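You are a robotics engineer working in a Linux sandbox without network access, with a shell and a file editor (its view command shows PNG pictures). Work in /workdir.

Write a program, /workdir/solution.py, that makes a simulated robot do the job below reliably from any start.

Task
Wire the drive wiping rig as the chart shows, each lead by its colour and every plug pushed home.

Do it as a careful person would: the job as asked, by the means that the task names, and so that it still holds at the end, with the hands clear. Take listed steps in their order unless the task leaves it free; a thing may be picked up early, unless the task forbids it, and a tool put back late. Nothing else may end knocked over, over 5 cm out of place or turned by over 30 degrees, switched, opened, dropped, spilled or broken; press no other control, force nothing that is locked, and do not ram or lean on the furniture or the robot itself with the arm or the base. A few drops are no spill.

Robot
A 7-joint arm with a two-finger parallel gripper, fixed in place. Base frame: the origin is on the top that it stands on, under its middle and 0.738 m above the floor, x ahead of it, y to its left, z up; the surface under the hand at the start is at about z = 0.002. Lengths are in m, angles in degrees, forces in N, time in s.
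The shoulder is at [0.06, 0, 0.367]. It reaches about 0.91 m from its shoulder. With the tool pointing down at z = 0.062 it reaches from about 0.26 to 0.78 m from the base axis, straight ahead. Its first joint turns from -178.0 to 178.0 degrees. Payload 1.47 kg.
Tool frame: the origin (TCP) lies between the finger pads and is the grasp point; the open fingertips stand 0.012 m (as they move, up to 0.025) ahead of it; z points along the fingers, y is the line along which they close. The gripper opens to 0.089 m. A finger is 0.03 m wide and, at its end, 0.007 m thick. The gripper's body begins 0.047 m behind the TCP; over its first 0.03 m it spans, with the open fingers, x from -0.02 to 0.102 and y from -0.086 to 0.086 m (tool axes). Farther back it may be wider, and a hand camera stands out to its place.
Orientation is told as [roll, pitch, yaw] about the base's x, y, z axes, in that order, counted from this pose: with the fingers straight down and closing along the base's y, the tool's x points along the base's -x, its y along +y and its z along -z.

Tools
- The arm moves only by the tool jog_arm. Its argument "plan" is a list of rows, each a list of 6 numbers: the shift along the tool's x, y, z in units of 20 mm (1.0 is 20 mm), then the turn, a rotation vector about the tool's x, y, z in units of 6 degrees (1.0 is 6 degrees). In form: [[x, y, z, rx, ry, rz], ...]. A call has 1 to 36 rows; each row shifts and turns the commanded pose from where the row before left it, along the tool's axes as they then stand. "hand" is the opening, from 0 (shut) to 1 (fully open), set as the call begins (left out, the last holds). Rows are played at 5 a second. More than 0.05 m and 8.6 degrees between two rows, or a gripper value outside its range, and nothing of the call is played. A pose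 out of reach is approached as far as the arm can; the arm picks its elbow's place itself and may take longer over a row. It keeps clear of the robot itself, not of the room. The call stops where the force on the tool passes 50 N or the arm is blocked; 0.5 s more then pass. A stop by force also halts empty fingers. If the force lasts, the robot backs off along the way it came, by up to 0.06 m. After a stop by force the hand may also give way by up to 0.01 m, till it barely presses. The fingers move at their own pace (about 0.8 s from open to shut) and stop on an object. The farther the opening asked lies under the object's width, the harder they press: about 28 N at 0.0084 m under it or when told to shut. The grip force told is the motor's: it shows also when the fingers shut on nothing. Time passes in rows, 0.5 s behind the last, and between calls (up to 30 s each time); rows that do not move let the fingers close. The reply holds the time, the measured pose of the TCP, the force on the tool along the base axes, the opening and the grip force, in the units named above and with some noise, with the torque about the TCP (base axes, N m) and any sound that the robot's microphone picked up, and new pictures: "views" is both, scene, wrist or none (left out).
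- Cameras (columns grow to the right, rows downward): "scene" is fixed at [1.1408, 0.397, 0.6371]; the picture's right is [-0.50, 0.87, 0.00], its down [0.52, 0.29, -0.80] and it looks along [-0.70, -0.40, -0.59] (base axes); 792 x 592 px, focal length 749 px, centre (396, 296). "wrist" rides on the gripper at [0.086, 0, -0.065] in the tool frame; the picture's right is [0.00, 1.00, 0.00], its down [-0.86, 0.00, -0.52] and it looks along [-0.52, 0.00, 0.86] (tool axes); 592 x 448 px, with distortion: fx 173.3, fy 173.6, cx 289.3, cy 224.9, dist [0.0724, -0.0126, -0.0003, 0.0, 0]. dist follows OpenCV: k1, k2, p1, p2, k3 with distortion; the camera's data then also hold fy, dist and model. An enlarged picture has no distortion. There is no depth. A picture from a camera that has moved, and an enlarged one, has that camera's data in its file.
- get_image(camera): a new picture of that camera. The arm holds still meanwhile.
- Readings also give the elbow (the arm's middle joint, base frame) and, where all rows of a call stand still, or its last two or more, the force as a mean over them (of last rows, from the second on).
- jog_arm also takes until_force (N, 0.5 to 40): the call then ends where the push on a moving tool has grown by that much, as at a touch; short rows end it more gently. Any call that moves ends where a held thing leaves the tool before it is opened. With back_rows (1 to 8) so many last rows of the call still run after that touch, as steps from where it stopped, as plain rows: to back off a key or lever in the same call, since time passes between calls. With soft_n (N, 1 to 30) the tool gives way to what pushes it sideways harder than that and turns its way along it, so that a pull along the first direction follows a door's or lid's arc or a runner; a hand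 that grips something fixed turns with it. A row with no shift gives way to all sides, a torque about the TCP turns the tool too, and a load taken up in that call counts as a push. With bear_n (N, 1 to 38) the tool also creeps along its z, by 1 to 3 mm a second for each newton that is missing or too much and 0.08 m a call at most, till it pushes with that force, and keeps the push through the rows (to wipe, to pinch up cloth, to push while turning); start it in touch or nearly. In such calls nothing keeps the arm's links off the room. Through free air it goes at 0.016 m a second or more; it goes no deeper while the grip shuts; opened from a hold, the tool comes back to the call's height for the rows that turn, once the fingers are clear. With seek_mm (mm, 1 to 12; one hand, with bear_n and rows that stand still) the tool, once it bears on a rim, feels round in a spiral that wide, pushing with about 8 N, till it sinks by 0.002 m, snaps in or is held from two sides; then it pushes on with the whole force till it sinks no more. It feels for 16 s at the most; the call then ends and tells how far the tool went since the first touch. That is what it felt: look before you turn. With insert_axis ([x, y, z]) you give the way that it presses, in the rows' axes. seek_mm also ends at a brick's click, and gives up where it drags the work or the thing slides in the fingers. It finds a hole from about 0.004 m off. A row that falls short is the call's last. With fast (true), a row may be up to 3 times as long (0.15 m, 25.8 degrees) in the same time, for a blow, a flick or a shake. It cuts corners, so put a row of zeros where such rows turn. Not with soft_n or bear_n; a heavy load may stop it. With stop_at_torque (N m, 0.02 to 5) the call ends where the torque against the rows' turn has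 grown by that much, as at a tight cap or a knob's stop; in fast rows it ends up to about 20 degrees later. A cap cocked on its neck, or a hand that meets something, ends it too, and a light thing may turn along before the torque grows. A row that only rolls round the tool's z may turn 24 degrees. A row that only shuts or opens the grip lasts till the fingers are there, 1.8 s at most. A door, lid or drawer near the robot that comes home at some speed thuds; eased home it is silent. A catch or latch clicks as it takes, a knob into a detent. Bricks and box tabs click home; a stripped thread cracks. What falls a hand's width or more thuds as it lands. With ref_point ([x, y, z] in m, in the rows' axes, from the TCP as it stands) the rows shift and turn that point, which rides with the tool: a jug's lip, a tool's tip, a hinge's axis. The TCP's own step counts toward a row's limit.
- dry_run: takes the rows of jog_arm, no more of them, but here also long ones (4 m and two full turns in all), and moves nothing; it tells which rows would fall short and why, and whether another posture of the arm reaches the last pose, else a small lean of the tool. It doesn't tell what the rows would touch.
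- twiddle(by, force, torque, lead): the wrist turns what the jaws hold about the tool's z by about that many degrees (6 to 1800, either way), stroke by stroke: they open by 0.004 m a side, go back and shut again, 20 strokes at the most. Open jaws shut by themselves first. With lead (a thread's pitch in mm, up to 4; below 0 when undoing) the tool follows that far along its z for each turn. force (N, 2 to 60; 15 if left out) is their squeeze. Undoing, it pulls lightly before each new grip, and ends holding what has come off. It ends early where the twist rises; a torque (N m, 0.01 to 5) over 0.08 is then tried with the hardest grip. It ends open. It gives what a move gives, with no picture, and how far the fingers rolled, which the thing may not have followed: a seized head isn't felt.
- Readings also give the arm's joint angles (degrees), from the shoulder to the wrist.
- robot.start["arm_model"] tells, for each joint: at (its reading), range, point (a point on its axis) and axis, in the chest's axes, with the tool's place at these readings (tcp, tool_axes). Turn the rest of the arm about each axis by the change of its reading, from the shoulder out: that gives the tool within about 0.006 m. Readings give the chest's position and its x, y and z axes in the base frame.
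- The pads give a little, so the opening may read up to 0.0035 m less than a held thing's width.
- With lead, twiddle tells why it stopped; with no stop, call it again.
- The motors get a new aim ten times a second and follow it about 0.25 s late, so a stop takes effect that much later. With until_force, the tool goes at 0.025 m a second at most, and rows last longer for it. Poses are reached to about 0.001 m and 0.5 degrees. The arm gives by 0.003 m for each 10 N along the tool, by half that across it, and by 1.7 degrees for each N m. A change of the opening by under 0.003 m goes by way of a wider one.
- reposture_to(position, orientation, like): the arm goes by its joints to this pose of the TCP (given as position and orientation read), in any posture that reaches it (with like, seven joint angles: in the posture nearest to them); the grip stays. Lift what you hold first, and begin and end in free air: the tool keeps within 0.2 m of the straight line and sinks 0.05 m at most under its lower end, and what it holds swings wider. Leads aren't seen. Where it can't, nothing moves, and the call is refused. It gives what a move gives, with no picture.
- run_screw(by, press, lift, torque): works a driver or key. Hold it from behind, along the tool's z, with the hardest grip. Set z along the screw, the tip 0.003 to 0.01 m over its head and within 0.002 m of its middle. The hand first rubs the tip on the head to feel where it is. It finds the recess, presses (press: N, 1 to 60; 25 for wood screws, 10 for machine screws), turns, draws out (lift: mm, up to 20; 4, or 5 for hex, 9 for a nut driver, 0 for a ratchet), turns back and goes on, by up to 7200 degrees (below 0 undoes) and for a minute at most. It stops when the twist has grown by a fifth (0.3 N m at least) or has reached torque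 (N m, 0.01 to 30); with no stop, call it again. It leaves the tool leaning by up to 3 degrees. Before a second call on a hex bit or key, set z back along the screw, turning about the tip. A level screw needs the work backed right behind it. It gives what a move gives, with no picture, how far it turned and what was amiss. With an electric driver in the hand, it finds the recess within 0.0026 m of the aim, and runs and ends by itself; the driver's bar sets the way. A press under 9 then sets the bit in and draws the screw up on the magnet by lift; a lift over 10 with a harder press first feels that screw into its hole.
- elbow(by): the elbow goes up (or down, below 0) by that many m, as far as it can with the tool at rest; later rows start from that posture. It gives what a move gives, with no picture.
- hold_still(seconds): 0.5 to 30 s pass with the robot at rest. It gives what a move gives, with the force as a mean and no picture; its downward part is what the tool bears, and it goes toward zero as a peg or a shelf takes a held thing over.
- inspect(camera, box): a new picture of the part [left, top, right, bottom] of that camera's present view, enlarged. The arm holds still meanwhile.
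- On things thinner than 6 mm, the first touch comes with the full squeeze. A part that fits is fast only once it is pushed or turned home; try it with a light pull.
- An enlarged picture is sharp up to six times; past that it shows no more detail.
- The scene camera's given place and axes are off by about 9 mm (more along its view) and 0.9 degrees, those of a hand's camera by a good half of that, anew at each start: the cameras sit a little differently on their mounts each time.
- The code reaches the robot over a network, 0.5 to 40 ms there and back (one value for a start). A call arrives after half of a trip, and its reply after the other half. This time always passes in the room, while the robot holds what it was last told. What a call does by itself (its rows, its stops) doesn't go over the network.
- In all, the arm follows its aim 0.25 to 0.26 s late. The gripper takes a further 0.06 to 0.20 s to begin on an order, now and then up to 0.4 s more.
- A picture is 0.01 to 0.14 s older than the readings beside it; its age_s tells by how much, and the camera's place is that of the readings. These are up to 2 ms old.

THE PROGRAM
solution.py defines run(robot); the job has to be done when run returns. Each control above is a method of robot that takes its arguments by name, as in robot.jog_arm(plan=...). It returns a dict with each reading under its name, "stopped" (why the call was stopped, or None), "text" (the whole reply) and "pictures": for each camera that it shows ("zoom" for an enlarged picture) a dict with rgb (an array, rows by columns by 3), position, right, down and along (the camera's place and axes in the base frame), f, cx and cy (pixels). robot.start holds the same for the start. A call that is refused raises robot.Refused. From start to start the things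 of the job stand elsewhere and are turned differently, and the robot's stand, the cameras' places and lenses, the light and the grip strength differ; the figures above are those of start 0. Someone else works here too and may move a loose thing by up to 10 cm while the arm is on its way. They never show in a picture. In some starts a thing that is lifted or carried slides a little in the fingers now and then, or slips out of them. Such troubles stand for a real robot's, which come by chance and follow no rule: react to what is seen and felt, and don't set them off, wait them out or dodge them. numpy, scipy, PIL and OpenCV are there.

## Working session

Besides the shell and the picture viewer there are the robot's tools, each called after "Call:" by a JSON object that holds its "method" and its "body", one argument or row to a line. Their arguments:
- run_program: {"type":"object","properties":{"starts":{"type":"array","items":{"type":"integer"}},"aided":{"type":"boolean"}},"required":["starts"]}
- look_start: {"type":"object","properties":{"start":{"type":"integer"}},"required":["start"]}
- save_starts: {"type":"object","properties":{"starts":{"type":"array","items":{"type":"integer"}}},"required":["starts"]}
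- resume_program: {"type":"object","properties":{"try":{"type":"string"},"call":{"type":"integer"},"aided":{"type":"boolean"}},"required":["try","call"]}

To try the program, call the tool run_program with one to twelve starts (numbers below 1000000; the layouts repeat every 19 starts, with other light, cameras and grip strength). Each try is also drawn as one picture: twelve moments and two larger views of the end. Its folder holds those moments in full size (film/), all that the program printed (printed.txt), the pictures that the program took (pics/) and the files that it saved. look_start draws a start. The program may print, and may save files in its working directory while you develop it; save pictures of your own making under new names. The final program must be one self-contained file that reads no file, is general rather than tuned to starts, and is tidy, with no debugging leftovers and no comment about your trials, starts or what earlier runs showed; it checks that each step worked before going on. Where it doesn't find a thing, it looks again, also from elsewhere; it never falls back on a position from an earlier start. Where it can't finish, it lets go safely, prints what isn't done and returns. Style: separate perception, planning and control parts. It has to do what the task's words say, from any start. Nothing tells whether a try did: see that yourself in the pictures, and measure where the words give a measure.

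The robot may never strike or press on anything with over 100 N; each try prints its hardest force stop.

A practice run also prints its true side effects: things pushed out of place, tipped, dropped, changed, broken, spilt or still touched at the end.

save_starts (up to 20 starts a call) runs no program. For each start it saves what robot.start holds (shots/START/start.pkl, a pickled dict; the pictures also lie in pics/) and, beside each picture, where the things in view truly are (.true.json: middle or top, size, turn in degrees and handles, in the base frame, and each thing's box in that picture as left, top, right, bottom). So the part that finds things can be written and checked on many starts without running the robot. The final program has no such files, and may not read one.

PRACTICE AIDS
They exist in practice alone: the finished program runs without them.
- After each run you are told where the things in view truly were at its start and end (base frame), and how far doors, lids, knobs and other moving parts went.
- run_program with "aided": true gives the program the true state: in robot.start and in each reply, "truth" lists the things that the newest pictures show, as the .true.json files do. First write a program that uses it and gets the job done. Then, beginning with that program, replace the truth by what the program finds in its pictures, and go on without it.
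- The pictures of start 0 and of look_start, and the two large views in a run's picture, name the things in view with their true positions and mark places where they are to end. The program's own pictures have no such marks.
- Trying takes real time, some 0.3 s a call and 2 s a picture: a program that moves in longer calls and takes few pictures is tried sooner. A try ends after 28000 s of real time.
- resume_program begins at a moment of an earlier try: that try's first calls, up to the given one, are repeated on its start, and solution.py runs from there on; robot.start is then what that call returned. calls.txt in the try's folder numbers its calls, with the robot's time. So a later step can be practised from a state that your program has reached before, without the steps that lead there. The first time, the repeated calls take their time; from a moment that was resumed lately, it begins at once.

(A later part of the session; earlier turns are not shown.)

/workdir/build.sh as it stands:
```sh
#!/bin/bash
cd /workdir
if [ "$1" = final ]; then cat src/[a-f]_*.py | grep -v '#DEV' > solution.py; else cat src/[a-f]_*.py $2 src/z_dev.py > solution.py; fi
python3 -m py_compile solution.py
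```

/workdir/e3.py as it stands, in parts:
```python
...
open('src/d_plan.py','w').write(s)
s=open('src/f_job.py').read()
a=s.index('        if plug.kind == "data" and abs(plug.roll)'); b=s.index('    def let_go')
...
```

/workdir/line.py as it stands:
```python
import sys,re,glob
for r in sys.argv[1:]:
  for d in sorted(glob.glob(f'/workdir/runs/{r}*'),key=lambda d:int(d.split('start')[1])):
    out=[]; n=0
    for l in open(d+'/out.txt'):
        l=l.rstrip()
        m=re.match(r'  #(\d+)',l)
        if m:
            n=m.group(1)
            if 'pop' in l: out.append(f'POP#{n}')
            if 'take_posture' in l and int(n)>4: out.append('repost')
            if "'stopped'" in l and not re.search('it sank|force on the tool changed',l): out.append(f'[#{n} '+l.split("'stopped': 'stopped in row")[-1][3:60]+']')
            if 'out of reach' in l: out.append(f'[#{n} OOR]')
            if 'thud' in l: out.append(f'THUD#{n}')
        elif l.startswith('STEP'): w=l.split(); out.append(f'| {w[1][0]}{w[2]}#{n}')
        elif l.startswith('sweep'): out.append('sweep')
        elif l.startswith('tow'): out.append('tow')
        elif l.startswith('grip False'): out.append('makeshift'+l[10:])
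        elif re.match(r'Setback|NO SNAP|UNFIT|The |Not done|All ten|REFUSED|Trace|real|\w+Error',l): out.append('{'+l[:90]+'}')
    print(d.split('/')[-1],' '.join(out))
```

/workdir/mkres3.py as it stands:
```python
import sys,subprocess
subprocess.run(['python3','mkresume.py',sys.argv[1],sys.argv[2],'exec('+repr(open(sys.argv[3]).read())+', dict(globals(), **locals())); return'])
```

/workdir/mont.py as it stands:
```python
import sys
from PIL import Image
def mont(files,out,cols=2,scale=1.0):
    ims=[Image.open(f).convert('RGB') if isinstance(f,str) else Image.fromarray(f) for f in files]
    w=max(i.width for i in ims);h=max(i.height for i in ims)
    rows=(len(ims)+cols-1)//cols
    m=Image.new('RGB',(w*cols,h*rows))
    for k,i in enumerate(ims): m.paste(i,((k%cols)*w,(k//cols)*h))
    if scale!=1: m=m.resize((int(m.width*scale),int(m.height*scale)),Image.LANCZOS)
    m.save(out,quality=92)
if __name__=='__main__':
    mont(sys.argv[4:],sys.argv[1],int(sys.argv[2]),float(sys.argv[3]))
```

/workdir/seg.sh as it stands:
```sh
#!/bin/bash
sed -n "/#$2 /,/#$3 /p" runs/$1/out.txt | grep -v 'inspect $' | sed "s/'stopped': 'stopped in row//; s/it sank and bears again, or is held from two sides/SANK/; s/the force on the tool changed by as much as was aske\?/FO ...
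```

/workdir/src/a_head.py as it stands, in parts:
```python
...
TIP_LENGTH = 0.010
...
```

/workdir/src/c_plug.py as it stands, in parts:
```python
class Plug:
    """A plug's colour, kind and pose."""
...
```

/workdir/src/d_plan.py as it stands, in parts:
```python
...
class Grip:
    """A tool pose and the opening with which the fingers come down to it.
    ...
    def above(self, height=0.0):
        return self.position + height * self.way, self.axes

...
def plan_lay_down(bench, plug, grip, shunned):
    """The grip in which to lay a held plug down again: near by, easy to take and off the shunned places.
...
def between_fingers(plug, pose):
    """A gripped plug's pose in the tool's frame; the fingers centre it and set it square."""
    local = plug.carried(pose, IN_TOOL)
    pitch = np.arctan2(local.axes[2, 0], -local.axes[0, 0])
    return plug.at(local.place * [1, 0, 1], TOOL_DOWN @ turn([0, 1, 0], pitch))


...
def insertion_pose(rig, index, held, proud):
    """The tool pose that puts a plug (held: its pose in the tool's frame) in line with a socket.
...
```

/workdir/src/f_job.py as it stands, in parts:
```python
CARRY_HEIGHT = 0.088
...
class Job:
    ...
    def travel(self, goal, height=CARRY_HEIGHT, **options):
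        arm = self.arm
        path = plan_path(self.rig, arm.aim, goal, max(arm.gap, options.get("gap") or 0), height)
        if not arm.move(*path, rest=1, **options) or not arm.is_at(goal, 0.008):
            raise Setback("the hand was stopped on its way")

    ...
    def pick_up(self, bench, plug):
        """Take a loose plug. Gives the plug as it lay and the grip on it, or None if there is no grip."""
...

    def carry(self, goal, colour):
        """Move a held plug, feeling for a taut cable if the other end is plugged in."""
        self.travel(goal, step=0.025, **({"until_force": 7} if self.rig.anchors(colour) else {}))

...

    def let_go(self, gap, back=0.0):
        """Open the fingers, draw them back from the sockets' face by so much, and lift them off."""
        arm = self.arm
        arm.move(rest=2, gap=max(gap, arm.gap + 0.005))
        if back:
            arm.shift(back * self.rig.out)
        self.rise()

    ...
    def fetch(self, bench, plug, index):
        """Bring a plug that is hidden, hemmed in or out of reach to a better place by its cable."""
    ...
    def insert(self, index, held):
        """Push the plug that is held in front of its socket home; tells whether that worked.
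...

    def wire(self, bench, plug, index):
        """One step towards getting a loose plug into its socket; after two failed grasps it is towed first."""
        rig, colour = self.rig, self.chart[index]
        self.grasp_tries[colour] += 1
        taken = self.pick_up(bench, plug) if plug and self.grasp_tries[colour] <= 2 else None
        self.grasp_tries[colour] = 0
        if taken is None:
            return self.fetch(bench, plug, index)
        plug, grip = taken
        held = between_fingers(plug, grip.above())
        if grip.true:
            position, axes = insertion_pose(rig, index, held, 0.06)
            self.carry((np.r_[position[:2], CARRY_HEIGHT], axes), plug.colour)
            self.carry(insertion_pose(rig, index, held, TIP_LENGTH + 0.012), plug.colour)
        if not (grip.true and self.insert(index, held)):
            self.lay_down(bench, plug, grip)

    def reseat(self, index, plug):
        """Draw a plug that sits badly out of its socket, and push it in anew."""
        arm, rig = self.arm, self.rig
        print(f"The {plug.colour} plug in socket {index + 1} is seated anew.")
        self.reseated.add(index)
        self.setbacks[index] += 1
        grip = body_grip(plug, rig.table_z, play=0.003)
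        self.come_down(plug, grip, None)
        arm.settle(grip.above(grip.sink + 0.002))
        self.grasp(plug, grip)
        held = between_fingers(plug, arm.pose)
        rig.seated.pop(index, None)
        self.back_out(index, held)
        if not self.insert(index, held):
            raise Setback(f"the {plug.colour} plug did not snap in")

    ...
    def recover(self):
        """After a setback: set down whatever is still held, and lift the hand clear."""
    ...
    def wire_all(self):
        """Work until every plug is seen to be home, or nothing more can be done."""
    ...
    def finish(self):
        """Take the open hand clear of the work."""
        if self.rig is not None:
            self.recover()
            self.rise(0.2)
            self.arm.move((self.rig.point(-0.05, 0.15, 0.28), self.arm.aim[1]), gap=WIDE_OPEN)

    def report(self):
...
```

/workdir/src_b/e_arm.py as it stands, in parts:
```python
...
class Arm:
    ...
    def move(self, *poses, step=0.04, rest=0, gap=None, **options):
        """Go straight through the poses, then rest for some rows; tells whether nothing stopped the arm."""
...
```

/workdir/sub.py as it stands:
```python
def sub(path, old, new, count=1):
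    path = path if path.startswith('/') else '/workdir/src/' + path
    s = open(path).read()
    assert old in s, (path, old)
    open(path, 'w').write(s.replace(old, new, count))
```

View /workdir/v/m.jpg

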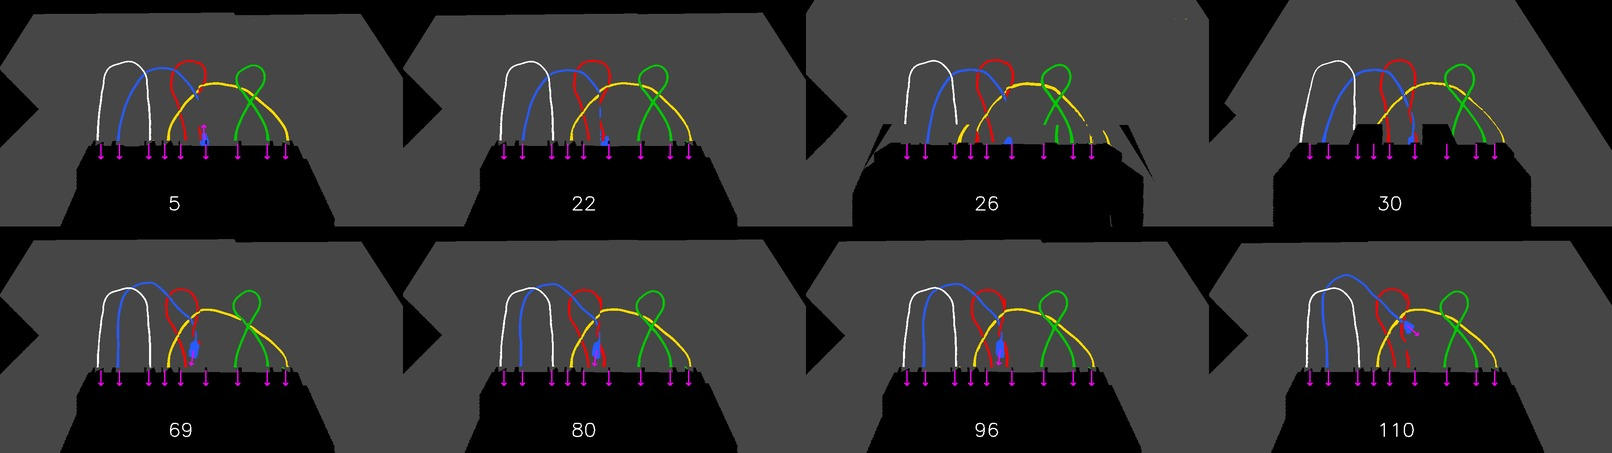

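```bash
cd /workdir && cat > ed.py <<'E'
from sub import sub
s=open('src/f_job.py').read()
a=s.index('    def carry(self'); b=s.index('    def let_go(self')
s=s[:a]+'''    def carry(self, goal, tug):
        """Move a held plug; once any plug is seated, stop where a cable tugs by that many newtons."""
        self.travel(goal, step=0.025, **({"until_force": tug} if self.rig.seated else {}))

    def set_down(self, release, tug=7):
        """Lower a held plug to the table in this grip, and lift the open hand off."""
        self.carry(release.above(0.015), tug)
        self.arm.move(*map(release.above, (0.004, 0.002, 0.001)), step=0.004, until_force=4)
        self.let_go(release.gap)

    def lay_aside(self, bench, plug, grip):
        """Set a held plug down where it can be taken anew."""
        release = plan_lay_down(bench, plug, grip, self.laid_at)
        self.laid_at.append(release.fingertips)
        self.set_down(release)

    def bring(self, index, held, gap):
        """Carry the plug that was just taken to its socket, or back again if a cable holds it."""
        arm, rig = self.arm, self.rig
        taken_at = Grip(*arm.pose, gap)
        position, axes = insertion_pose(rig, index, held, 0.06)
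        tug = min(4.5 + 0.5 * self.setbacks[index], 8)
        try:
            self.carry((np.r_[position[:2], CARRY_HEIGHT], axes), tug)
            self.carry(insertion_pose(rig, index, held, TIP_LENGTH + 0.012), tug)
        except Setback:
            if arm.holding:
                self.set_down(taken_at, tug + 6)
            raise

'''+s[b:]
a=s.index('    def wire(self'); b=s.index('    def reseat(self')
s=s[:a]+'''    def wire(self, bench, plug, index):
        """One step towards getting a loose plug into its socket; after two failed grasps it is towed first."""
        colour = self.chart[index]
        self.grasp_tries[colour] += 1
        taken = self.pick_up(bench, plug) if plug and self.grasp_tries[colour] <= 2 else None
        if taken is None:
            self.grasp_tries[colour] = 0
            return self.fetch(bench, plug, index)
        plug, grip = taken
        held = between_fingers(plug, grip.above())
        if grip.true:
            self.bring(index, held, grip.gap)
        self.grasp_tries[colour] = 0
        if not (grip.true and self.insert(index, held)):
            self.lay_aside(bench, plug, grip)

'''+s[b:]
open('src/f_job.py','w').write(s)
E
python3 ed.py; cat > body1.py <<'E'
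plug = Plug('yellow','power',[0.4009,-0.4272,0.0073], Rotation.from_euler('xyz',[0,21.8,-125.5],degrees=True).as_matrix())
held = between_fingers(plug, (np.array([0.4025,-0.4242,0.0348]), arm.axes))
job.grasp_tries['yellow']=1
try:
    job.bring(3, held, 0.02)
except Setback as e:
    print('Setback', e); job.recover(); job.setbacks[3]=1
job.setbacks[7]=3; job.setbacks[8]=3
job.wire_all(); job.finish(); job.report()
E
python3 mkres3.py 028_start760220 267 body1.py
```

```text
[0, 1, 2, 4, 5, 6, 9]
```

Call:
{"method": "resume_program", "body": {
  "try": "028_start760220",
  "call": 267
}}

```text
start 760220: the program ran to its end; ended at 799 s after 199 calls; force stops 0; side effects: none; picture: runs/030_start760220/film.png
truly, at the start (base frame, m): green data lead middle [0.565, -0.516, 0.005]; green lead plug middle [0.584, -0.647, 0.01], turned 171.0 degrees; green lead plug middle [0.509, -0.636, 0.01], turned 171.0 degrees; yellow power lead middle [0.541, -0.367, 0.006]; yellow lead plug middle [0.485, -0.487, 0.01], turned 138.0 degrees; yellow lead plug middle [0.428, -0.437, 0.01], turned 138.0 degrees; red power lead middle [0.49, -0.366, 0.005]; red lead plug middle [0.432, -0.486, 0.01], turned 138.0 degrees; red lead plug middle [0.376, -0.435, 0.01], turned 138.0 degrees; blue data lead middle [0.365, -0.28, 0.005]; blue lead plug middle [0.246, -0.341, 0.01], turned 100.0 degrees; blue lead plug middle [0.233, -0.266, 0.01], turned 100.0 degrees; white power lead middle [0.279, -0.138, 0.005]; white lead plug middle [0.186, -0.234, 0.01], turned 119.0 degrees; white lead plug middle [0.149, -0.167, 0.01], turned 119.0 degrees; wiring chart middle [0.074, -0.596, 0.135], turned 138.0 degrees
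truly, at the end (base frame, m): green data lead middle [0.458, -0.448, 0.022]; green lead plug middle [0.376, -0.519, 0.038], turned 135.0 degrees; green lead plug middle [0.426, -0.568, 0.039], turned 135.0 degrees; yellow power lead middle [0.429, -0.425, 0.024]; yellow lead plug middle [0.456, -0.6, 0.038], turned 136.0 degrees; yellow lead plug middle [0.253, -0.396, 0.038], turned 135.0 degrees; red power lead middle [0.4, -0.369, 0.016]; red lead plug middle [0.322, -0.466, 0.038], turned 136.0 degrees; red lead plug middle [0.28, -0.423, 0.038], turned 135.0 degrees; blue data lead middle [0.343, -0.327, 0.019]; blue lead plug middle [0.349, -0.492, 0.038], turned 135.0 degrees; blue lead plug middle [0.177, -0.32, 0.038], turned 134.0 degrees; white power lead middle [0.275, -0.241, 0.019]; white lead plug middle [0.226, -0.369, 0.038], turned 136.0 degrees; white lead plug middle [0.145, -0.289, 0.038], turned 135.0 degrees; wiring chart middle [0.074, -0.596, 0.135], turned 138.0 degrees
```

```bash
cd /workdir && python3 line.py 030 | cut -c1-1500; ./seg.sh 030_start760220 1 30 | cut -c1-170;  R=runs/030_start760220; python3 mont.py v/m.jpg 4 0.42 $R/map_*.png
```

```text
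030_start760220 {Setback the hand was stopped on its way} | y3#10 sweep {Setback: the yellow plug has moved.} | g7#21 sweep | g8#44 sweep {Setback: the green plug has moved.} | g8#55 sweep {Setback: the green plug has moved.} | g8#66 tow | y3#80 tow | y3#94 sweep | g8#116 makeshift 18.2 | g8#134 {The yellow plug in socket 4 is seated anew.} POP#161 {The red plug in socket 6 is seated anew.} POP#173 {The blue plug in socket 7 is seated anew.} POP#184 {All ten plugs are home.} {real time 403}
 #1 <module>/_run_code t460 p[ 404.3 -421.6 38.2] o[0.1, 0.0, -125.4] F[-0.6 -0.8 0.4] g15.9 
 #2 travel/carry t463 p[ 401.4 -420.9 85.6] o[-0.1, -0.5, -125.6] F[-1.2 -1.6 -2.3] g15.7 { 3: FORCE'}
 #3 travel/carry t465 p[ 405.8 -420.9 56.1] o[0.0, 0.2, -125.6] F[ 0. 0.8 -0.2] g15.7 
 #4 set_down/bring t467 p[ 403.9 -421.7 39. ] o[0.2, -0.2, -125.1] F[ 0.4 -0.8 0.8] g15.7 
 #5 let_go/set_down t468 p[ 403.9 -421.5 39. ] o[0.2, -0.2, -125.1] F[-0.2 -0.6 0.5] g21.0 
 #6 rise/let_go t469 p[ 404.8 -420.9 88.3] o[0.2, -0.3, -125.1] F[-0.2 -0.5 -0.2] g21.0 
Setback the hand was stopped on its way
 #7 travel/survey t471 p[ 499.9 -473.4 236.1] o[0.3, 0.1, -134.9] F[0.2 0.8 0. ] g30.2 
 #9 travel/survey t475 p[ 285.7 -257.9 236.8] o[0.2, 0.1, -134.8] F[0.1 0.8 0. ] g30.2 
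 costs [('g', 7, (0.75)), ('g', 8, (0.74)), ('y', 3, (0.04))]
STEP yellow 3 [57. 97. 10.] phi 2.0
 #11 travel/pick_up t478 p[ 402.6 -419.7 104.9] o[-0.3, 0.1, -133.2] F[-0.6 -0.5 0.5] g24.7 
sight yellow [ 401.8 -421.6 9.9] h-135 pitch0.0 roll0 a0.72
sweep [-0. 14. 0.]
 #13 travel/come_down t480 p[ 414.9 -428.6 79.7] o[-0.2, 0.1, -134.6] F[-0.4 0.1 0.8] g0.0 
 #14 come_down/pick_up t483 p[ 404.7 -419.2 43.5] o[-0.1, 0.1, -134.6] F[ 1. -0.2 0.4] g0.0 
 #15 come_down/pick_up t484 p[ 404.8 -419.4 42.7] o[-0.1, 0.1, -134.6] F[ 0.1 -0.2 0.2] g19.8 
sight yellow [ 399.2 -420.1 9.9] h-135 pitch0.0 roll-0 a0.30
Setback: the yellow plug has moved.
 #17 rise/recover t486 p[ 404.5 -418.4 87.5] o[-0.1, 0.1, -134.6] F[-0.8 -0.3 0. ] g19.8 
 #18 travel/survey t488 p[ 500. -471.9 237.8] o[0.1, 0.1, -134.7] F[-0.6 -0.3 0.2] g29.9 
 #20 travel/survey t491 p[ 287.4 -259. 236. ] o[0.2, 0.0, -135.2] F[-0.1 -0.4 -0.2] g29.9 
 costs [('g', 7, (0.49)), ('g', 8, (0.5))]
STEP green 7 [189. 242. 10.] phi 10.0
 #22 travel/pick_up t495 p[ 600. -409.6 103.3] o[0.1, -0.3, -124.9] F[-0.1 -0.2 0.5] g28.2 
sight green [ 596.4 -414.3 9.9] h-130 pitch0.0 roll-0 a0.98
sweep [-0. 12. 0.]
 #24 travel/come_down t497 p[ 607.9 -418.8 79.8] o[-0.2, 0.1, -129.5] F[ 1. -0.4 -0.6] g0.0 
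 #25 come_down/pick_up t500 p[ 599.5 -412. 45.3] o[-0.2, 0.1, -129.5] F[-0.7 0.3 -0.2] g0.0 
 #26 come_down/pick_up t501 p[ 599.4 -411.2 45.2] o[-0.2, 0.1, -129.5] F[ 0.1 -0.1 -0.2] g22.7 
sight green [ 596.4 -414.1 9.9] h-129 pitch0.0 roll0 a1.00
 #28 settle/line_up t502 p[ 599.4 -411.2 45.2] o[-0.2, 0.1, -129.5] F[-1. 0.7 0.7] g22.7 
 #29 grasp/pick_up t503 p[ 598.4 -411.4 33.1] o[0.3, 0.1, -129.4] F[ 0.2 -0.1 1.4] g22.7 
 #30 grasp/pick_up t505 p[ 598.4 -411.4 32.6] o[0.3, 0.1, -129.4] F[0.2 0. 1.7] g18.1 
```

View /workdir/v/m.jpg

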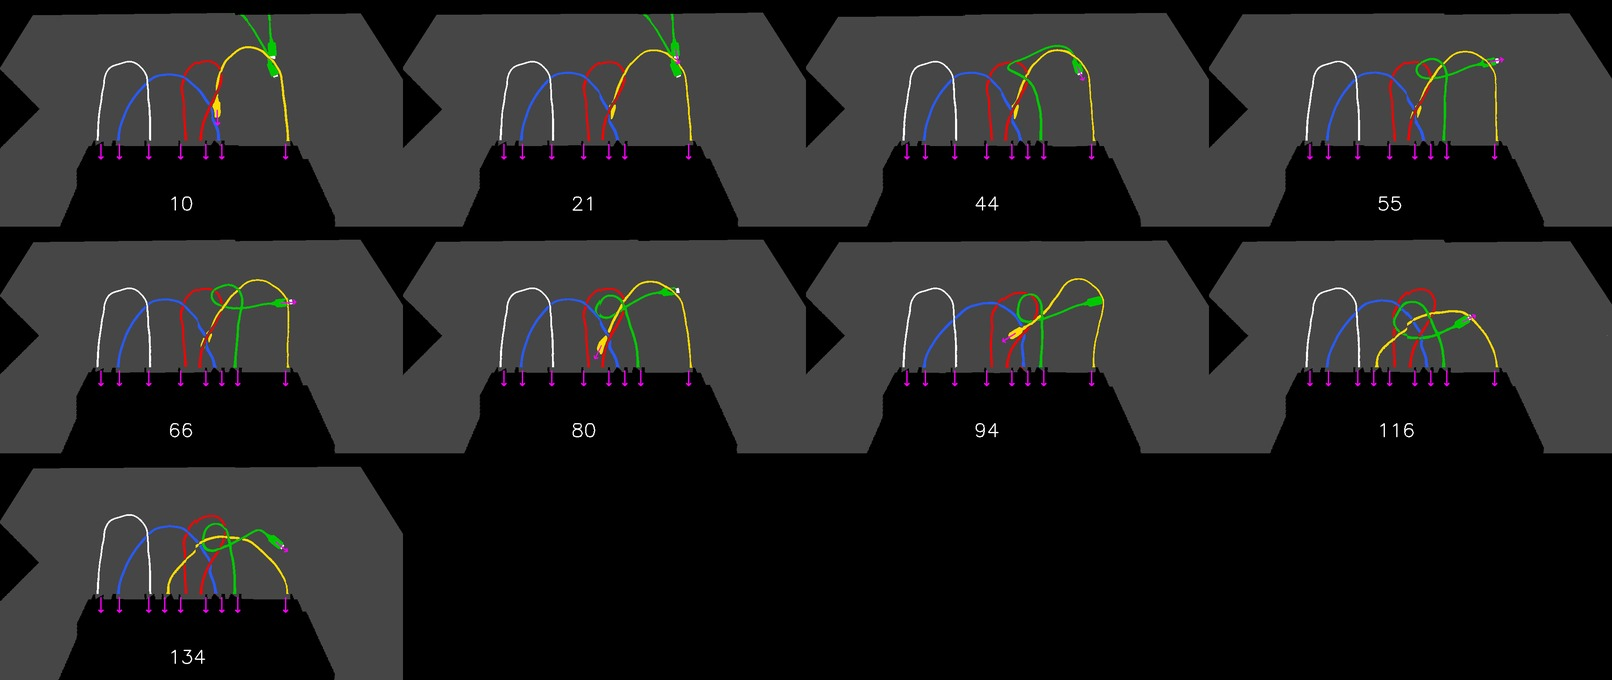

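```bash
cd /workdir && ./build.sh && awk 'length>120 && !/#DEV/' src/[a-f]_*.py; python3 -c "
print([s%19 for s in (760320,760340,760360,950220,950239,950140,950260,950040,950080,950120,950300,950180)])"
```

```text
[16, 17, 18, 11, 11, 7, 13, 2, 4, 6, 15, 9]
```

Call:
{"method": "run_program", "body": {
  "starts": [760320,760340,760360,950220,950239,950140,950260,950040,950080,950120,950300,950180]
}}

```text
start 760320: the program ran to its end; ended at 444 s after 262 calls; force stops 0; side effects: none; picture: runs/031_start760320/film.png
truly, at the start (base frame, m): green data lead middle [0.793, 0.107, 0.005]; green lead plug middle [0.842, -0.017, 0.01], turned -175.0 degrees; green lead plug middle [0.766, -0.024, 0.01], turned -175.0 degrees; yellow power lead middle [0.669, 0.077, 0.005]; yellow lead plug middle [0.694, -0.054, 0.01], turned 174.0 degrees; yellow lead plug middle [0.618, -0.046, 0.01], turned 174.0 degrees; red power lead middle [0.519, 0.125, 0.005]; red lead plug middle [0.565, -0.001, 0.01], turned -176.0 degrees; red lead plug middle [0.489, -0.005, 0.01], turned -176.0 degrees; blue data lead middle [0.382, 0.073, 0.005]; blue lead plug middle [0.432, -0.05, 0.01], turned -175.0 degrees; blue lead plug middle [0.356, -0.057, 0.01], turned -174.0 degrees; white power lead middle [0.343, 0.064, 0.006]; white lead plug middle [0.307, -0.068, 0.01], turned 151.0 degrees; white lead plug middle [0.245, -0.021, 0.01], turned 149.0 degrees
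truly, at the end (base frame, m): green data lead middle [0.654, 0.023, 0.02]; green lead plug middle [0.703, -0.101, 0.038], turned -180.0 degrees; green lead plug middle [0.633, -0.101, 0.037], turned -179.0 degrees; yellow power lead middle [0.609, 0.0, 0.02]; yellow lead plug middle [0.747, -0.102, 0.038], turned -179.0 degrees; yellow lead plug middle [0.459, -0.102, 0.038], turned 179.0 degrees; red power lead middle [0.529, 0.023, 0.016]; red lead plug middle [0.557, -0.102, 0.038], turned -180.0 degrees; red lead plug middle [0.497, -0.102, 0.038], turned -180.0 degrees; blue data lead middle [0.469, 0.01, 0.019]; blue lead plug middle [0.595, -0.101, 0.038], turned -179.0 degrees; blue lead plug middle [0.351, -0.101, 0.038], turned -180.0 degrees; white power lead middle [0.357, 0.014, 0.019]; white lead plug middle [0.421, -0.102, 0.038], turned -179.0 degrees; white lead plug middle [0.307, -0.102, 0.038], turned -180.0 degrees; wiring chart middle [0.493, -0.357, 0.135], turned 180.0 degrees

start 760340: the program ran to its end; ended at 411 s after 242 calls; force stops 0; side effects: none; picture: runs/031_start760340/film.png
truly, at the start (base frame, m): green data lead middle [0.788, 0.051, 0.004]; green lead plug middle [0.817, -0.079, 0.01], turned 176.0 degrees; green lead plug middle [0.741, -0.073, 0.01], turned 176.0 degrees; yellow power lead middle [0.657, -0.028, 0.005]; yellow lead plug middle [0.723, -0.143, 0.01], turned -167.0 degrees; yellow lead plug middle [0.649, -0.16, 0.01], turned -167.0 degrees; red power lead middle [0.514, 0.034, 0.005]; red lead plug middle [0.591, -0.079, 0.01], turned -163.0 degrees; red lead plug middle [0.517, -0.095, 0.01], turned -162.0 degrees; blue data lead middle [0.419, 0.041, 0.005];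 blue lead plug middle [0.437, -0.092, 0.01], turned 174.0 degrees; blue lead plug middle [0.363, -0.078, 0.01], turned 170.0 degrees; white power lead middle [0.215, -0.054, 0.005]; white lead plug middle [0.289, -0.165, 0.01], turned -163.0 degrees; white lead plug middle [0.216, -0.187, 0.01], turned -163.0 degrees
truly, at the end (base frame, m): green data lead middle [0.66, -0.076, 0.02]; green lead plug middle [0.703, -0.201, 0.038], turned -180.0 degrees; green lead plug middle [0.633, -0.201, 0.038], turned -180.0 degrees; yellow power lead middle [0.603, -0.097, 0.022]; yellow lead plug middle [0.747, -0.202, 0.038], turned -180.0 degrees; yellow lead plug middle [0.459, -0.202, 0.038], turned -180.0 degrees; red power lead middle [0.53, -0.077, 0.017]; red lead plug middle [0.557, -0.202, 0.038], turned -180.0 degrees; red lead plug middle [0.497, -0.202, 0.038], turned -180.0 degrees; blue data lead middle [0.472, -0.088, 0.019]; blue lead plug middle [0.595, -0.201, 0.039], turned -179.0 degrees; blue lead plug middle [0.351, -0.201, 0.038], turned 180.0 degrees; white power lead middle [0.369, -0.076, 0.019]; white lead plug middle [0.421, -0.202, 0.038], turned -180.0 degrees; white lead plug middle [0.307, -0.202, 0.038], turned -179.0 degrees
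truly, parts that move: parts box lid flap turns from 90 (shut) to 0 (open) degrees: 0 at the start, 0 to 0 on the way, 0 at the end

start 760360: the program ran to its end; ended at 481 s after 281 calls; force stops 0; side effects: none; picture: runs/031_start760360/film.png
truly, at the start (base frame, m): green data lead middle [0.755, 0.096, 0.005]; green lead plug middle [0.812, -0.024, 0.01], turned -170.0 degrees; green lead plug middle [0.737, -0.035, 0.01], turned -173.0 degrees; yellow power lead middle [0.636, 0.146, 0.006]; yellow lead plug middle [0.662, 0.014, 0.01], turned 176.0 degrees; yellow lead plug middle [0.591, 0.024, 0.01], turned 173.0 degrees; red power lead middle [0.587, 0.091, 0.005]; red lead plug middle [0.604, -0.041, 0.01], turned 171.0 degrees; red lead plug middle [0.529, -0.029, 0.01], turned 171.0 degrees; blue data lead middle [0.394, 0.071, 0.005]; blue lead plug middle [0.414, -0.061, 0.01], turned 171.0 degrees; blue lead plug middle [0.339, -0.05, 0.01], turned 171.0 degrees; white power lead middle [0.344, 0.142, 0.006]; white lead plug middle [0.387, 0.014, 0.01], turned -177.0 degrees; white lead plug middle [0.311, 0.015, 0.01], turned -180.0 degrees
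truly, at the end (base frame, m): green data lead middle [0.659, 0.024, 0.019]; green lead plug middle [0.703, -0.101, 0.038], turned -180.0 degrees; green lead plug middle [0.633, -0.101, 0.038], turned -180.0 degrees; yellow power lead middle [0.602, 0.002, 0.02]; yellow lead plug middle [0.747, -0.102, 0.038], turned -180.0 degrees; yellow lead plug middle [0.459, -0.102, 0.038], turned 179.0 degrees; red power lead middle [0.522, 0.024, 0.016]; red lead plug middle [0.557, -0.102, 0.038], turned -180.0 degrees; red lead plug middle [0.497, -0.102, 0.038], turned -180.0 degrees; blue data lead middle [0.47, 0.012, 0.021]; blue lead plug middle [0.595, -0.101, 0.038], turned -179.0 degrees; blue lead plug middle [0.351, -0.101, 0.038], turned 180.0 degrees; white power lead middle [0.358, 0.024, 0.019]; white lead plug middle [0.421, -0.102, 0.038], turned -179.0 degrees; white lead plug middle [0.307, -0.102, 0.038], turned -179.0 degrees; wiring chart middle [0.503, -0.368, 0.135], turned -176.0 degrees

start 950220: the program ran to its end; ended at 556 s after 304 calls; force stops 0; side effects: none; picture: runs/031_start950220/film.png
truly, at the start (base frame, m): green data lead middle [0.565, -0.516, 0.005]; green lead plug middle [0.584, -0.647, 0.01], turned 171.0 degrees; green lead plug middle [0.509, -0.636, 0.01], turned 171.0 degrees; yellow power lead middle [0.541, -0.367, 0.006]; yellow lead plug middle [0.485, -0.487, 0.01], turned 138.0 degrees; yellow lead plug middle [0.428, -0.437, 0.01], turned 138.0 degrees; red power lead middle [0.49, -0.366, 0.005]; red lead plug middle [0.432, -0.486, 0.01], turned 138.0 degrees; red lead plug middle [0.376, -0.435, 0.01], turned 138.0 degrees; blue data lead middle [0.365, -0.28, 0.005];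 blue lead plug middle [0.246, -0.341, 0.01], turned 100.0 degrees; blue lead plug middle [0.233, -0.266, 0.01], turned 100.0 degrees; white power lead middle [0.279, -0.138, 0.005]; white lead plug middle [0.186, -0.234, 0.01], turned 119.0 degrees; white lead plug middle [0.149, -0.167, 0.01], turned 119.0 degrees
truly, at the end (base frame, m): green data lead middle [0.461, -0.446, 0.019]; green lead plug middle [0.376, -0.519, 0.038], turned 136.0 degrees; green lead plug middle [0.426, -0.569, 0.038], turned 135.0 degrees; yellow power lead middle [0.42, -0.424, 0.038]; yellow lead plug middle [0.456, -0.6, 0.038], turned 136.0 degrees; yellow lead plug middle [0.253, -0.396, 0.038], turned 135.0 degrees; red power lead middle [0.388, -0.37, 0.031]; red lead plug middle [0.322, -0.465, 0.038], turned 136.0 degrees; red lead plug middle [0.28, -0.423, 0.038], turned 135.0 degrees; blue data lead middle [0.342, -0.325, 0.019]; blue lead plug middle [0.349, -0.492, 0.038], turned 136.0 degrees; blue lead plug middle [0.177, -0.32, 0.038], turned 135.0 degrees; white power lead middle [0.275, -0.241, 0.02]; white lead plug middle [0.226, -0.369, 0.038], turned 136.0 degrees; white lead plug middle [0.145, -0.289, 0.038], turned 135.0 degrees; wiring chart middle [0.074, -0.596, 0.135], turned 138.0 degrees
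truly, parts that move: parts box right lid wing turns from 90 (shut) to 0 (open) degrees: 0 at the start, 0 to 0 on the way, 0 at the end; parts box left lid wing turns from 90 (shut) to 0 (open) degrees: 0 at the start, 0 to 0 on the way, 0 at the end

start 950239: the program ran to its end; ended at 641 s after 353 calls; force stops 0; side effects: none; picture: runs/031_start950239/film.png
truly, at the start (base frame, m): green data lead middle [0.565, -0.516, 0.005]; green lead plug middle [0.584, -0.647, 0.01], turned 171.0 degrees; green lead plug middle [0.509, -0.636, 0.01], turned 171.0 degrees; yellow power lead middle [0.541, -0.367, 0.006]; yellow lead plug middle [0.485, -0.487, 0.01], turned 138.0 degrees; yellow lead plug middle [0.428, -0.437, 0.01], turned 138.0 degrees; red power lead middle [0.49, -0.366, 0.005]; red lead plug middle [0.432, -0.486, 0.01], turned 138.0 degrees; red lead plug middle [0.376, -0.435, 0.01], turned 138.0 degrees; blue data lead middle [0.365, -0.28, 0.005]; blue lead plug middle [0.246, -0.341, 0.01], turned 100.0 degrees; blue lead plug middle [0.233, -0.266, 0.01], turned 100.0 degrees; white power lead middle [0.279, -0.138, 0.005]; white lead plug middle [0.186, -0.234, 0.01], turned 119.0 degrees; white lead plug middle [0.149, -0.167, 0.01], turned 119.0 degrees; wiring chart middle [0.074, -0.596, 0.135], turned 138.0 degrees
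truly, at the end (base frame, m): green data lead middle [0.495, -0.493, 0.022]; green lead plug middle [0.376, -0.519, 0.038], turned 135.0 degrees; green lead plug middle [0.426, -0.569, 0.038], turned 136.0 degrees; yellow power lead middle [0.428, -0.423, 0.029]; yellow lead plug middle [0.456, -0.6, 0.038], turned 136.0 degrees; yellow lead plug middle [0.253, -0.397, 0.038], turned 134.0 degrees; red power lead middle [0.373, -0.359, 0.026]; red lead plug middle [0.322, -0.465, 0.038], turned 136.0 degrees; red lead plug middle [0.28, -0.423, 0.038], turned 135.0 degrees; blue data lead middle [0.343, -0.326, 0.02]; blue lead plug middle [0.349, -0.492, 0.038], turned 136.0 degrees; blue lead plug middle [0.177, -0.32, 0.038], turned 134.0 degrees; white power lead middle [0.275, -0.241, 0.019]; white lead plug middle [0.226, -0.369, 0.038], turned 135.0 degrees; white lead plug middle [0.145, -0.289, 0.038], turned 135.0 degrees; wiring chart middle [0.074, -0.596, 0.135], turned 138.0 degrees
truly, parts that move: parts box left lid wing turns from 90 (shut) to 0 (open) degrees: 0 at the start, 0 to 0 on the way, 0 at the end

start 950140: the program ran to its end; ended at 448 s after 258 calls; force stops 0; side effects: none; picture: runs/031_start950140/film.png
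truly, at the start (base frame, m): green data lead middle [0.637, -0.359, 0.0]; green lead plug middle [0.578, -0.489, 0.01], turned 145.0 degrees; green lead plug middle [0.533, -0.421, 0.01], turned 144.0 degrees; yellow power lead middle [0.573, -0.417, 0.005]; yellow lead plug middle [0.462, -0.493, 0.01], turned 107.0 degrees; yellow lead plug middle [0.441, -0.42, 0.01], turned 110.0 degrees; red power lead middle [0.462, -0.372, 0.005]; red lead plug middle [0.405, -0.492, 0.01], turned 138.0 degrees; red lead plug middle [0.348, -0.441, 0.01], turned 138.0 degrees; blue data lead middle [0.449, -0.221, 0.004]; blue lead plug middle [0.393, -0.342, 0.01], turned 139.0 degrees; blue lead plug middle [0.336, -0.292, 0.01], turned 139.0 degrees; white power lead middle [0.338, -0.116, 0.004]; white lead plug middle [0.232, -0.196, 0.01], turned 110.0 degrees; white lead plug middle [0.205, -0.125, 0.01], turned 110.0 degrees; wiring chart middle [0.108, -0.636, 0.135], turned 136.0 degrees
truly, at the end (base frame, m): green data lead middle [0.49, -0.456, 0.019]; green lead plug middle [0.426, -0.569, 0.038], turned 135.0 degrees; green lead plug middle [0.376, -0.519, 0.039], turned 136.0 degrees; yellow power lead middle [0.428, -0.423, 0.023]; yellow lead plug middle [0.456, -0.6, 0.038], turned 136.0 degrees; yellow lead plug middle [0.253, -0.396, 0.038], turned 135.0 degrees; red power lead middle [0.4, -0.37, 0.017]; red lead plug middle [0.322, -0.466, 0.038], turned 135.0 degrees; red lead plug middle [0.28, -0.423, 0.038], turned 135.0 degrees; blue data lead middle [0.343, -0.326, 0.019]; blue lead plug middle [0.349, -0.492, 0.038], turned 136.0 degrees; blue lead plug middle [0.177, -0.32, 0.037], turned 135.0 degrees; white power lead middle [0.269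, -0.236, 0.018]; white lead plug middle [0.226, -0.369, 0.038], turned 135.0 degrees; white lead plug middle [0.145, -0.289, 0.038], turned 135.0 degrees; wiring chart middle [0.108, -0.636, 0.135], turned 136.0 degrees
truly, parts that move: parts box left lid wing turns from 90 (shut) to 0 (open) degrees: 0 at the start, 0 to 0 on the way, 0 at the end; parts box right lid wing turns from 90 (shut) to 0 (open) degrees: 0 at the start, 0 to 0 on the way, 0 at the end

start 950260: the program ran to its end; ended at 497 s after 284 calls; force stops 0; side effects: none; picture: runs/031_start950260/film.png
truly, at the start (base frame, m): green data lead middle [0.617, -0.368, 0.003]; green lead plug middle [0.554, -0.485, 0.01], turned 135.0 degrees; green lead plug middle [0.5, -0.432, 0.01], turned 135.0 degrees; yellow power lead middle [0.485, -0.406, 0.005]; yellow lead plug middle [0.43, -0.527, 0.01], turned 139.0 degrees; yellow lead plug middle [0.372, -0.477, 0.01], turned 139.0 degrees; red power lead middle [0.377, -0.283, 0.005]; red lead plug middle [0.352, -0.414, 0.01], turned 152.0 degrees; red lead plug middle [0.284, -0.378, 0.01], turned 152.0 degrees; blue data lead middle [0.31, -0.207, 0.005]; blue lead plug middle [0.261, -0.331, 0.01], turned 142.0 degrees; blue lead plug middle [0.202, -0.285, 0.01], turned 142.0 degrees; white power lead middle [0.257, -0.117, 0.005]; white lead plug middle [0.189, -0.232, 0.01], turned 133.0 degrees; white lead plug middle [0.138, -0.177, 0.01], turned 133.0 degrees
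truly, at the end (base frame, m): green data lead middle [0.47, -0.442, 0.017]; green lead plug middle [0.426, -0.569, 0.038], turned 135.0 degrees; green lead plug middle [0.376, -0.519, 0.038], turned 135.0 degrees; yellow power lead middle [0.429, -0.425, 0.023]; yellow lead plug middle [0.456, -0.6, 0.038], turned 136.0 degrees; yellow lead plug middle [0.253, -0.396, 0.038], turned 135.0 degrees; red power lead middle [0.39, -0.356, 0.018]; red lead plug middle [0.322, -0.466, 0.038], turned 135.0 degrees; red lead plug middle [0.28, -0.423, 0.038], turned 135.0 degrees; blue data lead middle [0.346, -0.329, 0.022]; blue lead plug middle [0.35, -0.492, 0.039], turned 134.0 degrees; blue lead plug middle [0.177, -0.32, 0.038], turned 134.0 degrees; white power lead middle [0.269, -0.238, 0.015]; white lead plug middle [0.226, -0.369, 0.038], turned 135.0 degrees; white lead plug middle [0.145, -0.289, 0.038], turned 135.0 degrees
truly, parts that move: parts box left lid wing turns from 90 (shut) to 0 (open) degrees: 0 at the start, 0 to 0 on the way, 0 at the end; parts box right lid wing turns from 90 (shut) to 0 (open) degrees: 0 at the start, 0 to 0 on the way, 0 at the end

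start 950040: the program ran to its end; ended at 424 s after 235 calls; force stops 0; side effects: none; picture: runs/031_start950040/film.png
truly, at the start (base frame, m): green data lead middle [0.753, 0.137, 0.005]; green lead plug middle [0.819, 0.021, 0.01], turned -166.0 degrees; green lead plug middle [0.745, 0.004, 0.01], turned -173.0 degrees; yellow power lead middle [0.648, 0.177, 0.005]; yellow lead plug middle [0.669, 0.055, 0.01], turned 173.0 degrees; yellow lead plug middle [0.604, 0.045, 0.01], turned 172.0 degrees; red power lead middle [0.453, 0.136, 0.005]; red lead plug middle [0.547, 0.042, 0.01], turned -152.0 degrees; red lead plug middle [0.481, 0.006, 0.01], turned -152.0 degrees; blue data lead middle [0.456, 0.218, 0.004]; blue lead plug middle [0.53, 0.107, 0.01], turned -163.0 degrees; blue lead plug middle [0.457, 0.085, 0.01], turned -164.0 degrees; white power lead middle [0.241, 0.138, 0.005]; white lead plug middle [0.292, 0.015, 0.01], turned -174.0 degrees; white lead plug middle [0.217, 0.007, 0.01], turned -174.0 degrees; wiring chart middle [0.547, -0.305, 0.135], turned -180.0 degrees
truly, at the end (base frame, m): green data lead middle [0.665, 0.074, 0.018]; green lead plug middle [0.703, -0.051, 0.038], turned 180.0 degrees; green lead plug middle [0.633, -0.051, 0.038], turned 180.0 degrees; yellow power lead middle [0.603, 0.053, 0.023]; yellow lead plug middle [0.747, -0.052, 0.038], turned -179.0 degrees; yellow lead plug middle [0.459, -0.052, 0.038], turned -180.0 degrees; red power lead middle [0.526, 0.074, 0.017]; red lead plug middle [0.557, -0.052, 0.038], turned -180.0 degrees; red lead plug middle [0.497, -0.052, 0.038], turned -180.0 degrees; blue data lead middle [0.473, 0.062, 0.022]; blue lead plug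 middle [0.595, -0.051, 0.038], turned -179.0 degrees; blue lead plug middle [0.351, -0.051, 0.038], turned 180.0 degrees; white power lead middle [0.364, 0.074, 0.019]; white lead plug middle [0.421, -0.052, 0.038], turned -179.0 degrees; white lead plug middle [0.307, -0.052, 0.038], turned -179.0 degrees; wiring chart middle [0.547, -0.305, 0.135], turned -180.0 degrees
truly, parts that move: parts box lid flap turns from 90 (shut) to 0 (open) degrees: 0 at the start, 0 to 0 on the way, 0 at the end

start 950080: the program ran to its end; ended at 431 s after 246 calls; force stops 0; side effects: none; picture: runs/031_start950080/film.png
truly, at the start (base frame, m): green data lead middle [0.775, 0.115, 0.004]; green lead plug middle [0.816, -0.012, 0.01], turned -179.0 degrees; green lead plug middle [0.74, -0.014, 0.01], turned -179.0 degrees; yellow power lead middle [0.671, 0.028, 0.005]; yellow lead plug middle [0.679, -0.104, 0.01], turned 167.0 degrees; yellow lead plug middle [0.605, -0.087, 0.01], turned 167.0 degrees; red power lead middle [0.492, 0.062, 0.005]; red lead plug middle [0.546, -0.048, 0.01], turned -157.0 degrees; red lead plug middle [0.476, -0.078, 0.01], turned -157.0 degrees; blue data lead middle [0.372, 0.131, 0.003]; blue lead plug middle [0.447, 0.003, 0.01], turned -162.0 degrees; blue lead plug middle [0.353, 0.012, 0.01], turned -164.0 degrees; white power lead middle [0.29, 0.046, 0.005]; white lead plug middle [0.287, -0.087, 0.01], turned 161.0 degrees; white lead plug middle [0.215, -0.063, 0.01], turned 161.0 degrees; wiring chart middle [0.539, -0.423, 0.135], turned 178.0 degrees
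truly, at the end (base frame, m): green data lead middle [0.66, -0.026, 0.021]; green lead plug middle [0.703, -0.151, 0.039], turned -180.0 degrees; green lead plug middle [0.633, -0.151, 0.038], turned -180.0 degrees; yellow power lead middle [0.603, -0.047, 0.022]; yellow lead plug middle [0.747, -0.152, 0.038], turned -179.0 degrees; yellow lead plug middle [0.459, -0.152, 0.038], turned -180.0 degrees; red power lead middle [0.549, -0.029, 0.017]; red lead plug middle [0.557, -0.152, 0.038], turned -180.0 degrees; red lead plug middle [0.497, -0.152, 0.038], turned -180.0 degrees; blue data lead middle [0.472, -0.038, 0.02]; blue lead plug middle [0.595, -0.151, 0.038], turned -179.0 degrees; blue lead plug middle [0.351, -0.151, 0.038], turned 179.0 degrees; white power lead middle [0.369, -0.026, 0.019]; white lead plug middle [0.421, -0.152, 0.038], turned -179.0 degrees; white lead plug middle [0.307, -0.152, 0.038], turned -180.0 degrees; wiring chart middle [0.539, -0.423, 0.135], turned 178.0 degrees
truly, parts that move: parts box lid flap turns from 90 (shut) to 0 (open) degrees: 0 at the start, 0 to 0 on the way, 0 at the end

start 950120: the program ran to its end; ended at 432 s after 242 calls; force stops 0; side effects: none; picture: runs/031_start950120/film.png
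truly, at the start (base frame, m): green data lead middle [0.729, 0.134, 0.006]; green lead plug middle [0.813, 0.031, 0.01], turned -161.0 degrees; green lead plug middle [0.742, 0.001, 0.01], turned -157.0 degrees; yellow power lead middle [0.701, 0.171, 0.005]; yellow lead plug middle [0.692, 0.039, 0.01], turned 160.0 degrees; yellow lead plug middle [0.62, 0.065, 0.01], turned 160.0 degrees; red power lead middle [0.55, 0.127, 0.005]; red lead plug middle [0.565, -0.005, 0.01], turned 170.0 degrees; red lead plug middle [0.49, 0.009, 0.01], turned 170.0 degrees; blue data lead middle [0.296, 0.133, 0.005]; blue lead plug middle [0.386, 0.036, 0.01], turned -160.0 degrees; blue lead plug middle [0.318, 0.002, 0.01], turned -154.0 degrees; white power lead middle [0.266, 0.16, 0.006]; white lead plug middle [0.268, 0.028, 0.01], turned 169.0 degrees; white lead plug middle [0.195, 0.047, 0.01], turned 165.0 degrees
truly, at the end (base frame, m): green data lead middle [0.671, 0.074, 0.018]; green lead plug middle [0.703, -0.051, 0.038], turned 180.0 degrees; green lead plug middle [0.633, -0.051, 0.038], turned 180.0 degrees; yellow power lead middle [0.602, 0.053, 0.023]; yellow lead plug middle [0.747, -0.052, 0.038], turned -179.0 degrees; yellow lead plug middle [0.459, -0.052, 0.038], turned 180.0 degrees; red power lead middle [0.518, 0.073, 0.017]; red lead plug middle [0.557, -0.052, 0.038], turned -180.0 degrees; red lead plug middle [0.497, -0.052, 0.038], turned -180.0 degrees; blue data lead middle [0.471, 0.062, 0.022]; blue lead plug middle [0.595, -0.051, 0.038], turned -179.0 degrees; blue lead plug middle [0.351, -0.051, 0.038], turned -180.0 degrees; white power lead middle [0.357, 0.074, 0.019]; white lead plug middle [0.421, -0.052, 0.038], turned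 -180.0 degrees; white lead plug middle [0.307, -0.052, 0.038], turned -180.0 degrees; wiring chart middle [0.507, -0.318, 0.135], turned 176.0 degrees
truly, parts that move: parts box lid flap turns from 90 (shut) to 0 (open) degrees: 0 at the start, 0 to 0 on the way, 0 at the end

start 950300: the program ran to its end; ended at 404 s after 228 calls; force stops 0; side effects: none; picture: runs/031_start950300/film.png
truly, at the start (base frame, m): green data lead middle [0.462, 0.526, 0.004]; green lead plug middle [0.592, 0.534, 0.01], turned -100.0 degrees; green lead plug middle [0.579, 0.459, 0.01], turned -101.0 degrees; yellow power lead middle [0.425, 0.46, 0.007]; yellow lead plug middle [0.552, 0.419, 0.01], turned -123.0 degrees; yellow lead plug middle [0.508, 0.357, 0.01], turned -124.0 degrees; red power lead middle [0.453, 0.385, 0.007]; red lead plug middle [0.569, 0.319, 0.01], turned -137.0 degrees; red lead plug middle [0.514, 0.267, 0.01], turned -136.0 degrees; blue data lead middle [0.332, 0.416, 0.006]; blue lead plug middle [0.421, 0.318, 0.01], turned -151.0 degrees; blue lead plug middle [0.354, 0.284, 0.01], turned -154.0 degrees; white power lead middle [0.137, 0.173, 0.005]; white lead plug middle [0.263, 0.128, 0.01], turned -126.0 degrees; white lead plug middle [0.218, 0.067, 0.01], turned -126.0 degrees
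truly, at the end (base frame, m): green data lead middle [0.528, 0.421, 0.016]; green lead plug middle [0.639, 0.355, 0.037], turned -135.0 degrees; green lead plug middle [0.59, 0.305, 0.037], turned -135.0 degrees; yellow power lead middle [0.489, 0.346, 0.022]; yellow lead plug middle [0.671, 0.385, 0.038], turned -134.0 degrees; yellow lead plug middle [0.467, 0.182, 0.038], turned -135.0 degrees; red power lead middle [0.411, 0.281, 0.019]; red lead plug middle [0.537, 0.251, 0.038], turned -135.0 degrees; red lead plug middle [0.494, 0.209, 0.038], turned -134.0 degrees; blue data lead middle [0.391, 0.264, 0.023]; blue lead plug middle [0.563, 0.278, 0.038], turned -134.0 degrees; blue lead plug middle [0.391, 0.106, 0.038], turned -136.0 degrees; white power lead middle [0.315, 0.207, 0.019]; white lead plug middle [0.44, 0.155, 0.038], turned -134.0 degrees; white lead plug middle [0.36, 0.074, 0.038], turned -134.0 degrees
truly, parts that move: parts box lid flap turns from 90 (shut) to 0 (open) degrees: 0 at the start, 0 to 0 on the way, 0 at the end

start 950180: the program ran to its end; ended at 442 s after 252 calls; force stops 0; side effects: none; picture: runs/031_start950180/film.png
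truly, at the start (base frame, m): green data lead middle [0.809, 0.008, 0.005]; green lead plug middle [0.838, -0.122, 0.01], turned 176.0 degrees; green lead plug middle [0.762, -0.117, 0.01], turned 176.0 degrees; yellow power lead middle [0.657, 0.022, 0.005]; yellow lead plug middle [0.724, -0.093, 0.01], turned -166.0 degrees; yellow lead plug middle [0.65, -0.111, 0.01], turned -166.0 degrees; red power lead middle [0.537, 0.052, 0.005]; red lead plug middle [0.599, -0.066, 0.01], turned -169.0 degrees; red lead plug middle [0.525, -0.081, 0.01], turned -169.0 degrees; blue data lead middle [0.427, 0.108, 0.004]; blue lead plug middle [0.457, -0.022, 0.01], turned 177.0 degrees; blue lead plug middle [0.382, -0.017, 0.01], turned 177.0 degrees; white power lead middle [0.236, 0.04, 0.005]; white lead plug middle [0.265, -0.09, 0.01], turned 176.0 degrees; white lead plug middle [0.189, -0.085, 0.01], turned 176.0 degrees
truly, at the end (base frame, m): green data lead middle [0.66, -0.026, 0.02]; green lead plug middle [0.703, -0.151, 0.038], turned -180.0 degrees; green lead plug middle [0.633, -0.151, 0.039], turned -180.0 degrees; yellow power lead middle [0.602, -0.048, 0.022]; yellow lead plug middle [0.747, -0.152, 0.038], turned -180.0 degrees; yellow lead plug middle [0.459, -0.152, 0.038], turned 180.0 degrees; red power lead middle [0.521, -0.027, 0.017]; red lead plug middle [0.557, -0.152, 0.038], turned -180.0 degrees; red lead plug middle [0.497, -0.152, 0.038], turned -180.0 degrees; blue data lead middle [0.472, -0.038, 0.02]; blue lead plug middle [0.595, -0.151, 0.038], turned -179.0 degrees; blue lead plug middle [0.351, -0.151, 0.038], turned 179.0 degrees; white power lead middle [0.367, -0.026, 0.019]; white lead plug middle [0.421, -0.152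, 0.038], turned -180.0 degrees; white lead plug middle [0.307, -0.152, 0.038], turned -180.0 degrees
truly, parts that move: parts box lid flap turns from 90 (shut) to 0 (open) degrees: 0 at the start, 0 to 0 on the way, 0 at the end
```

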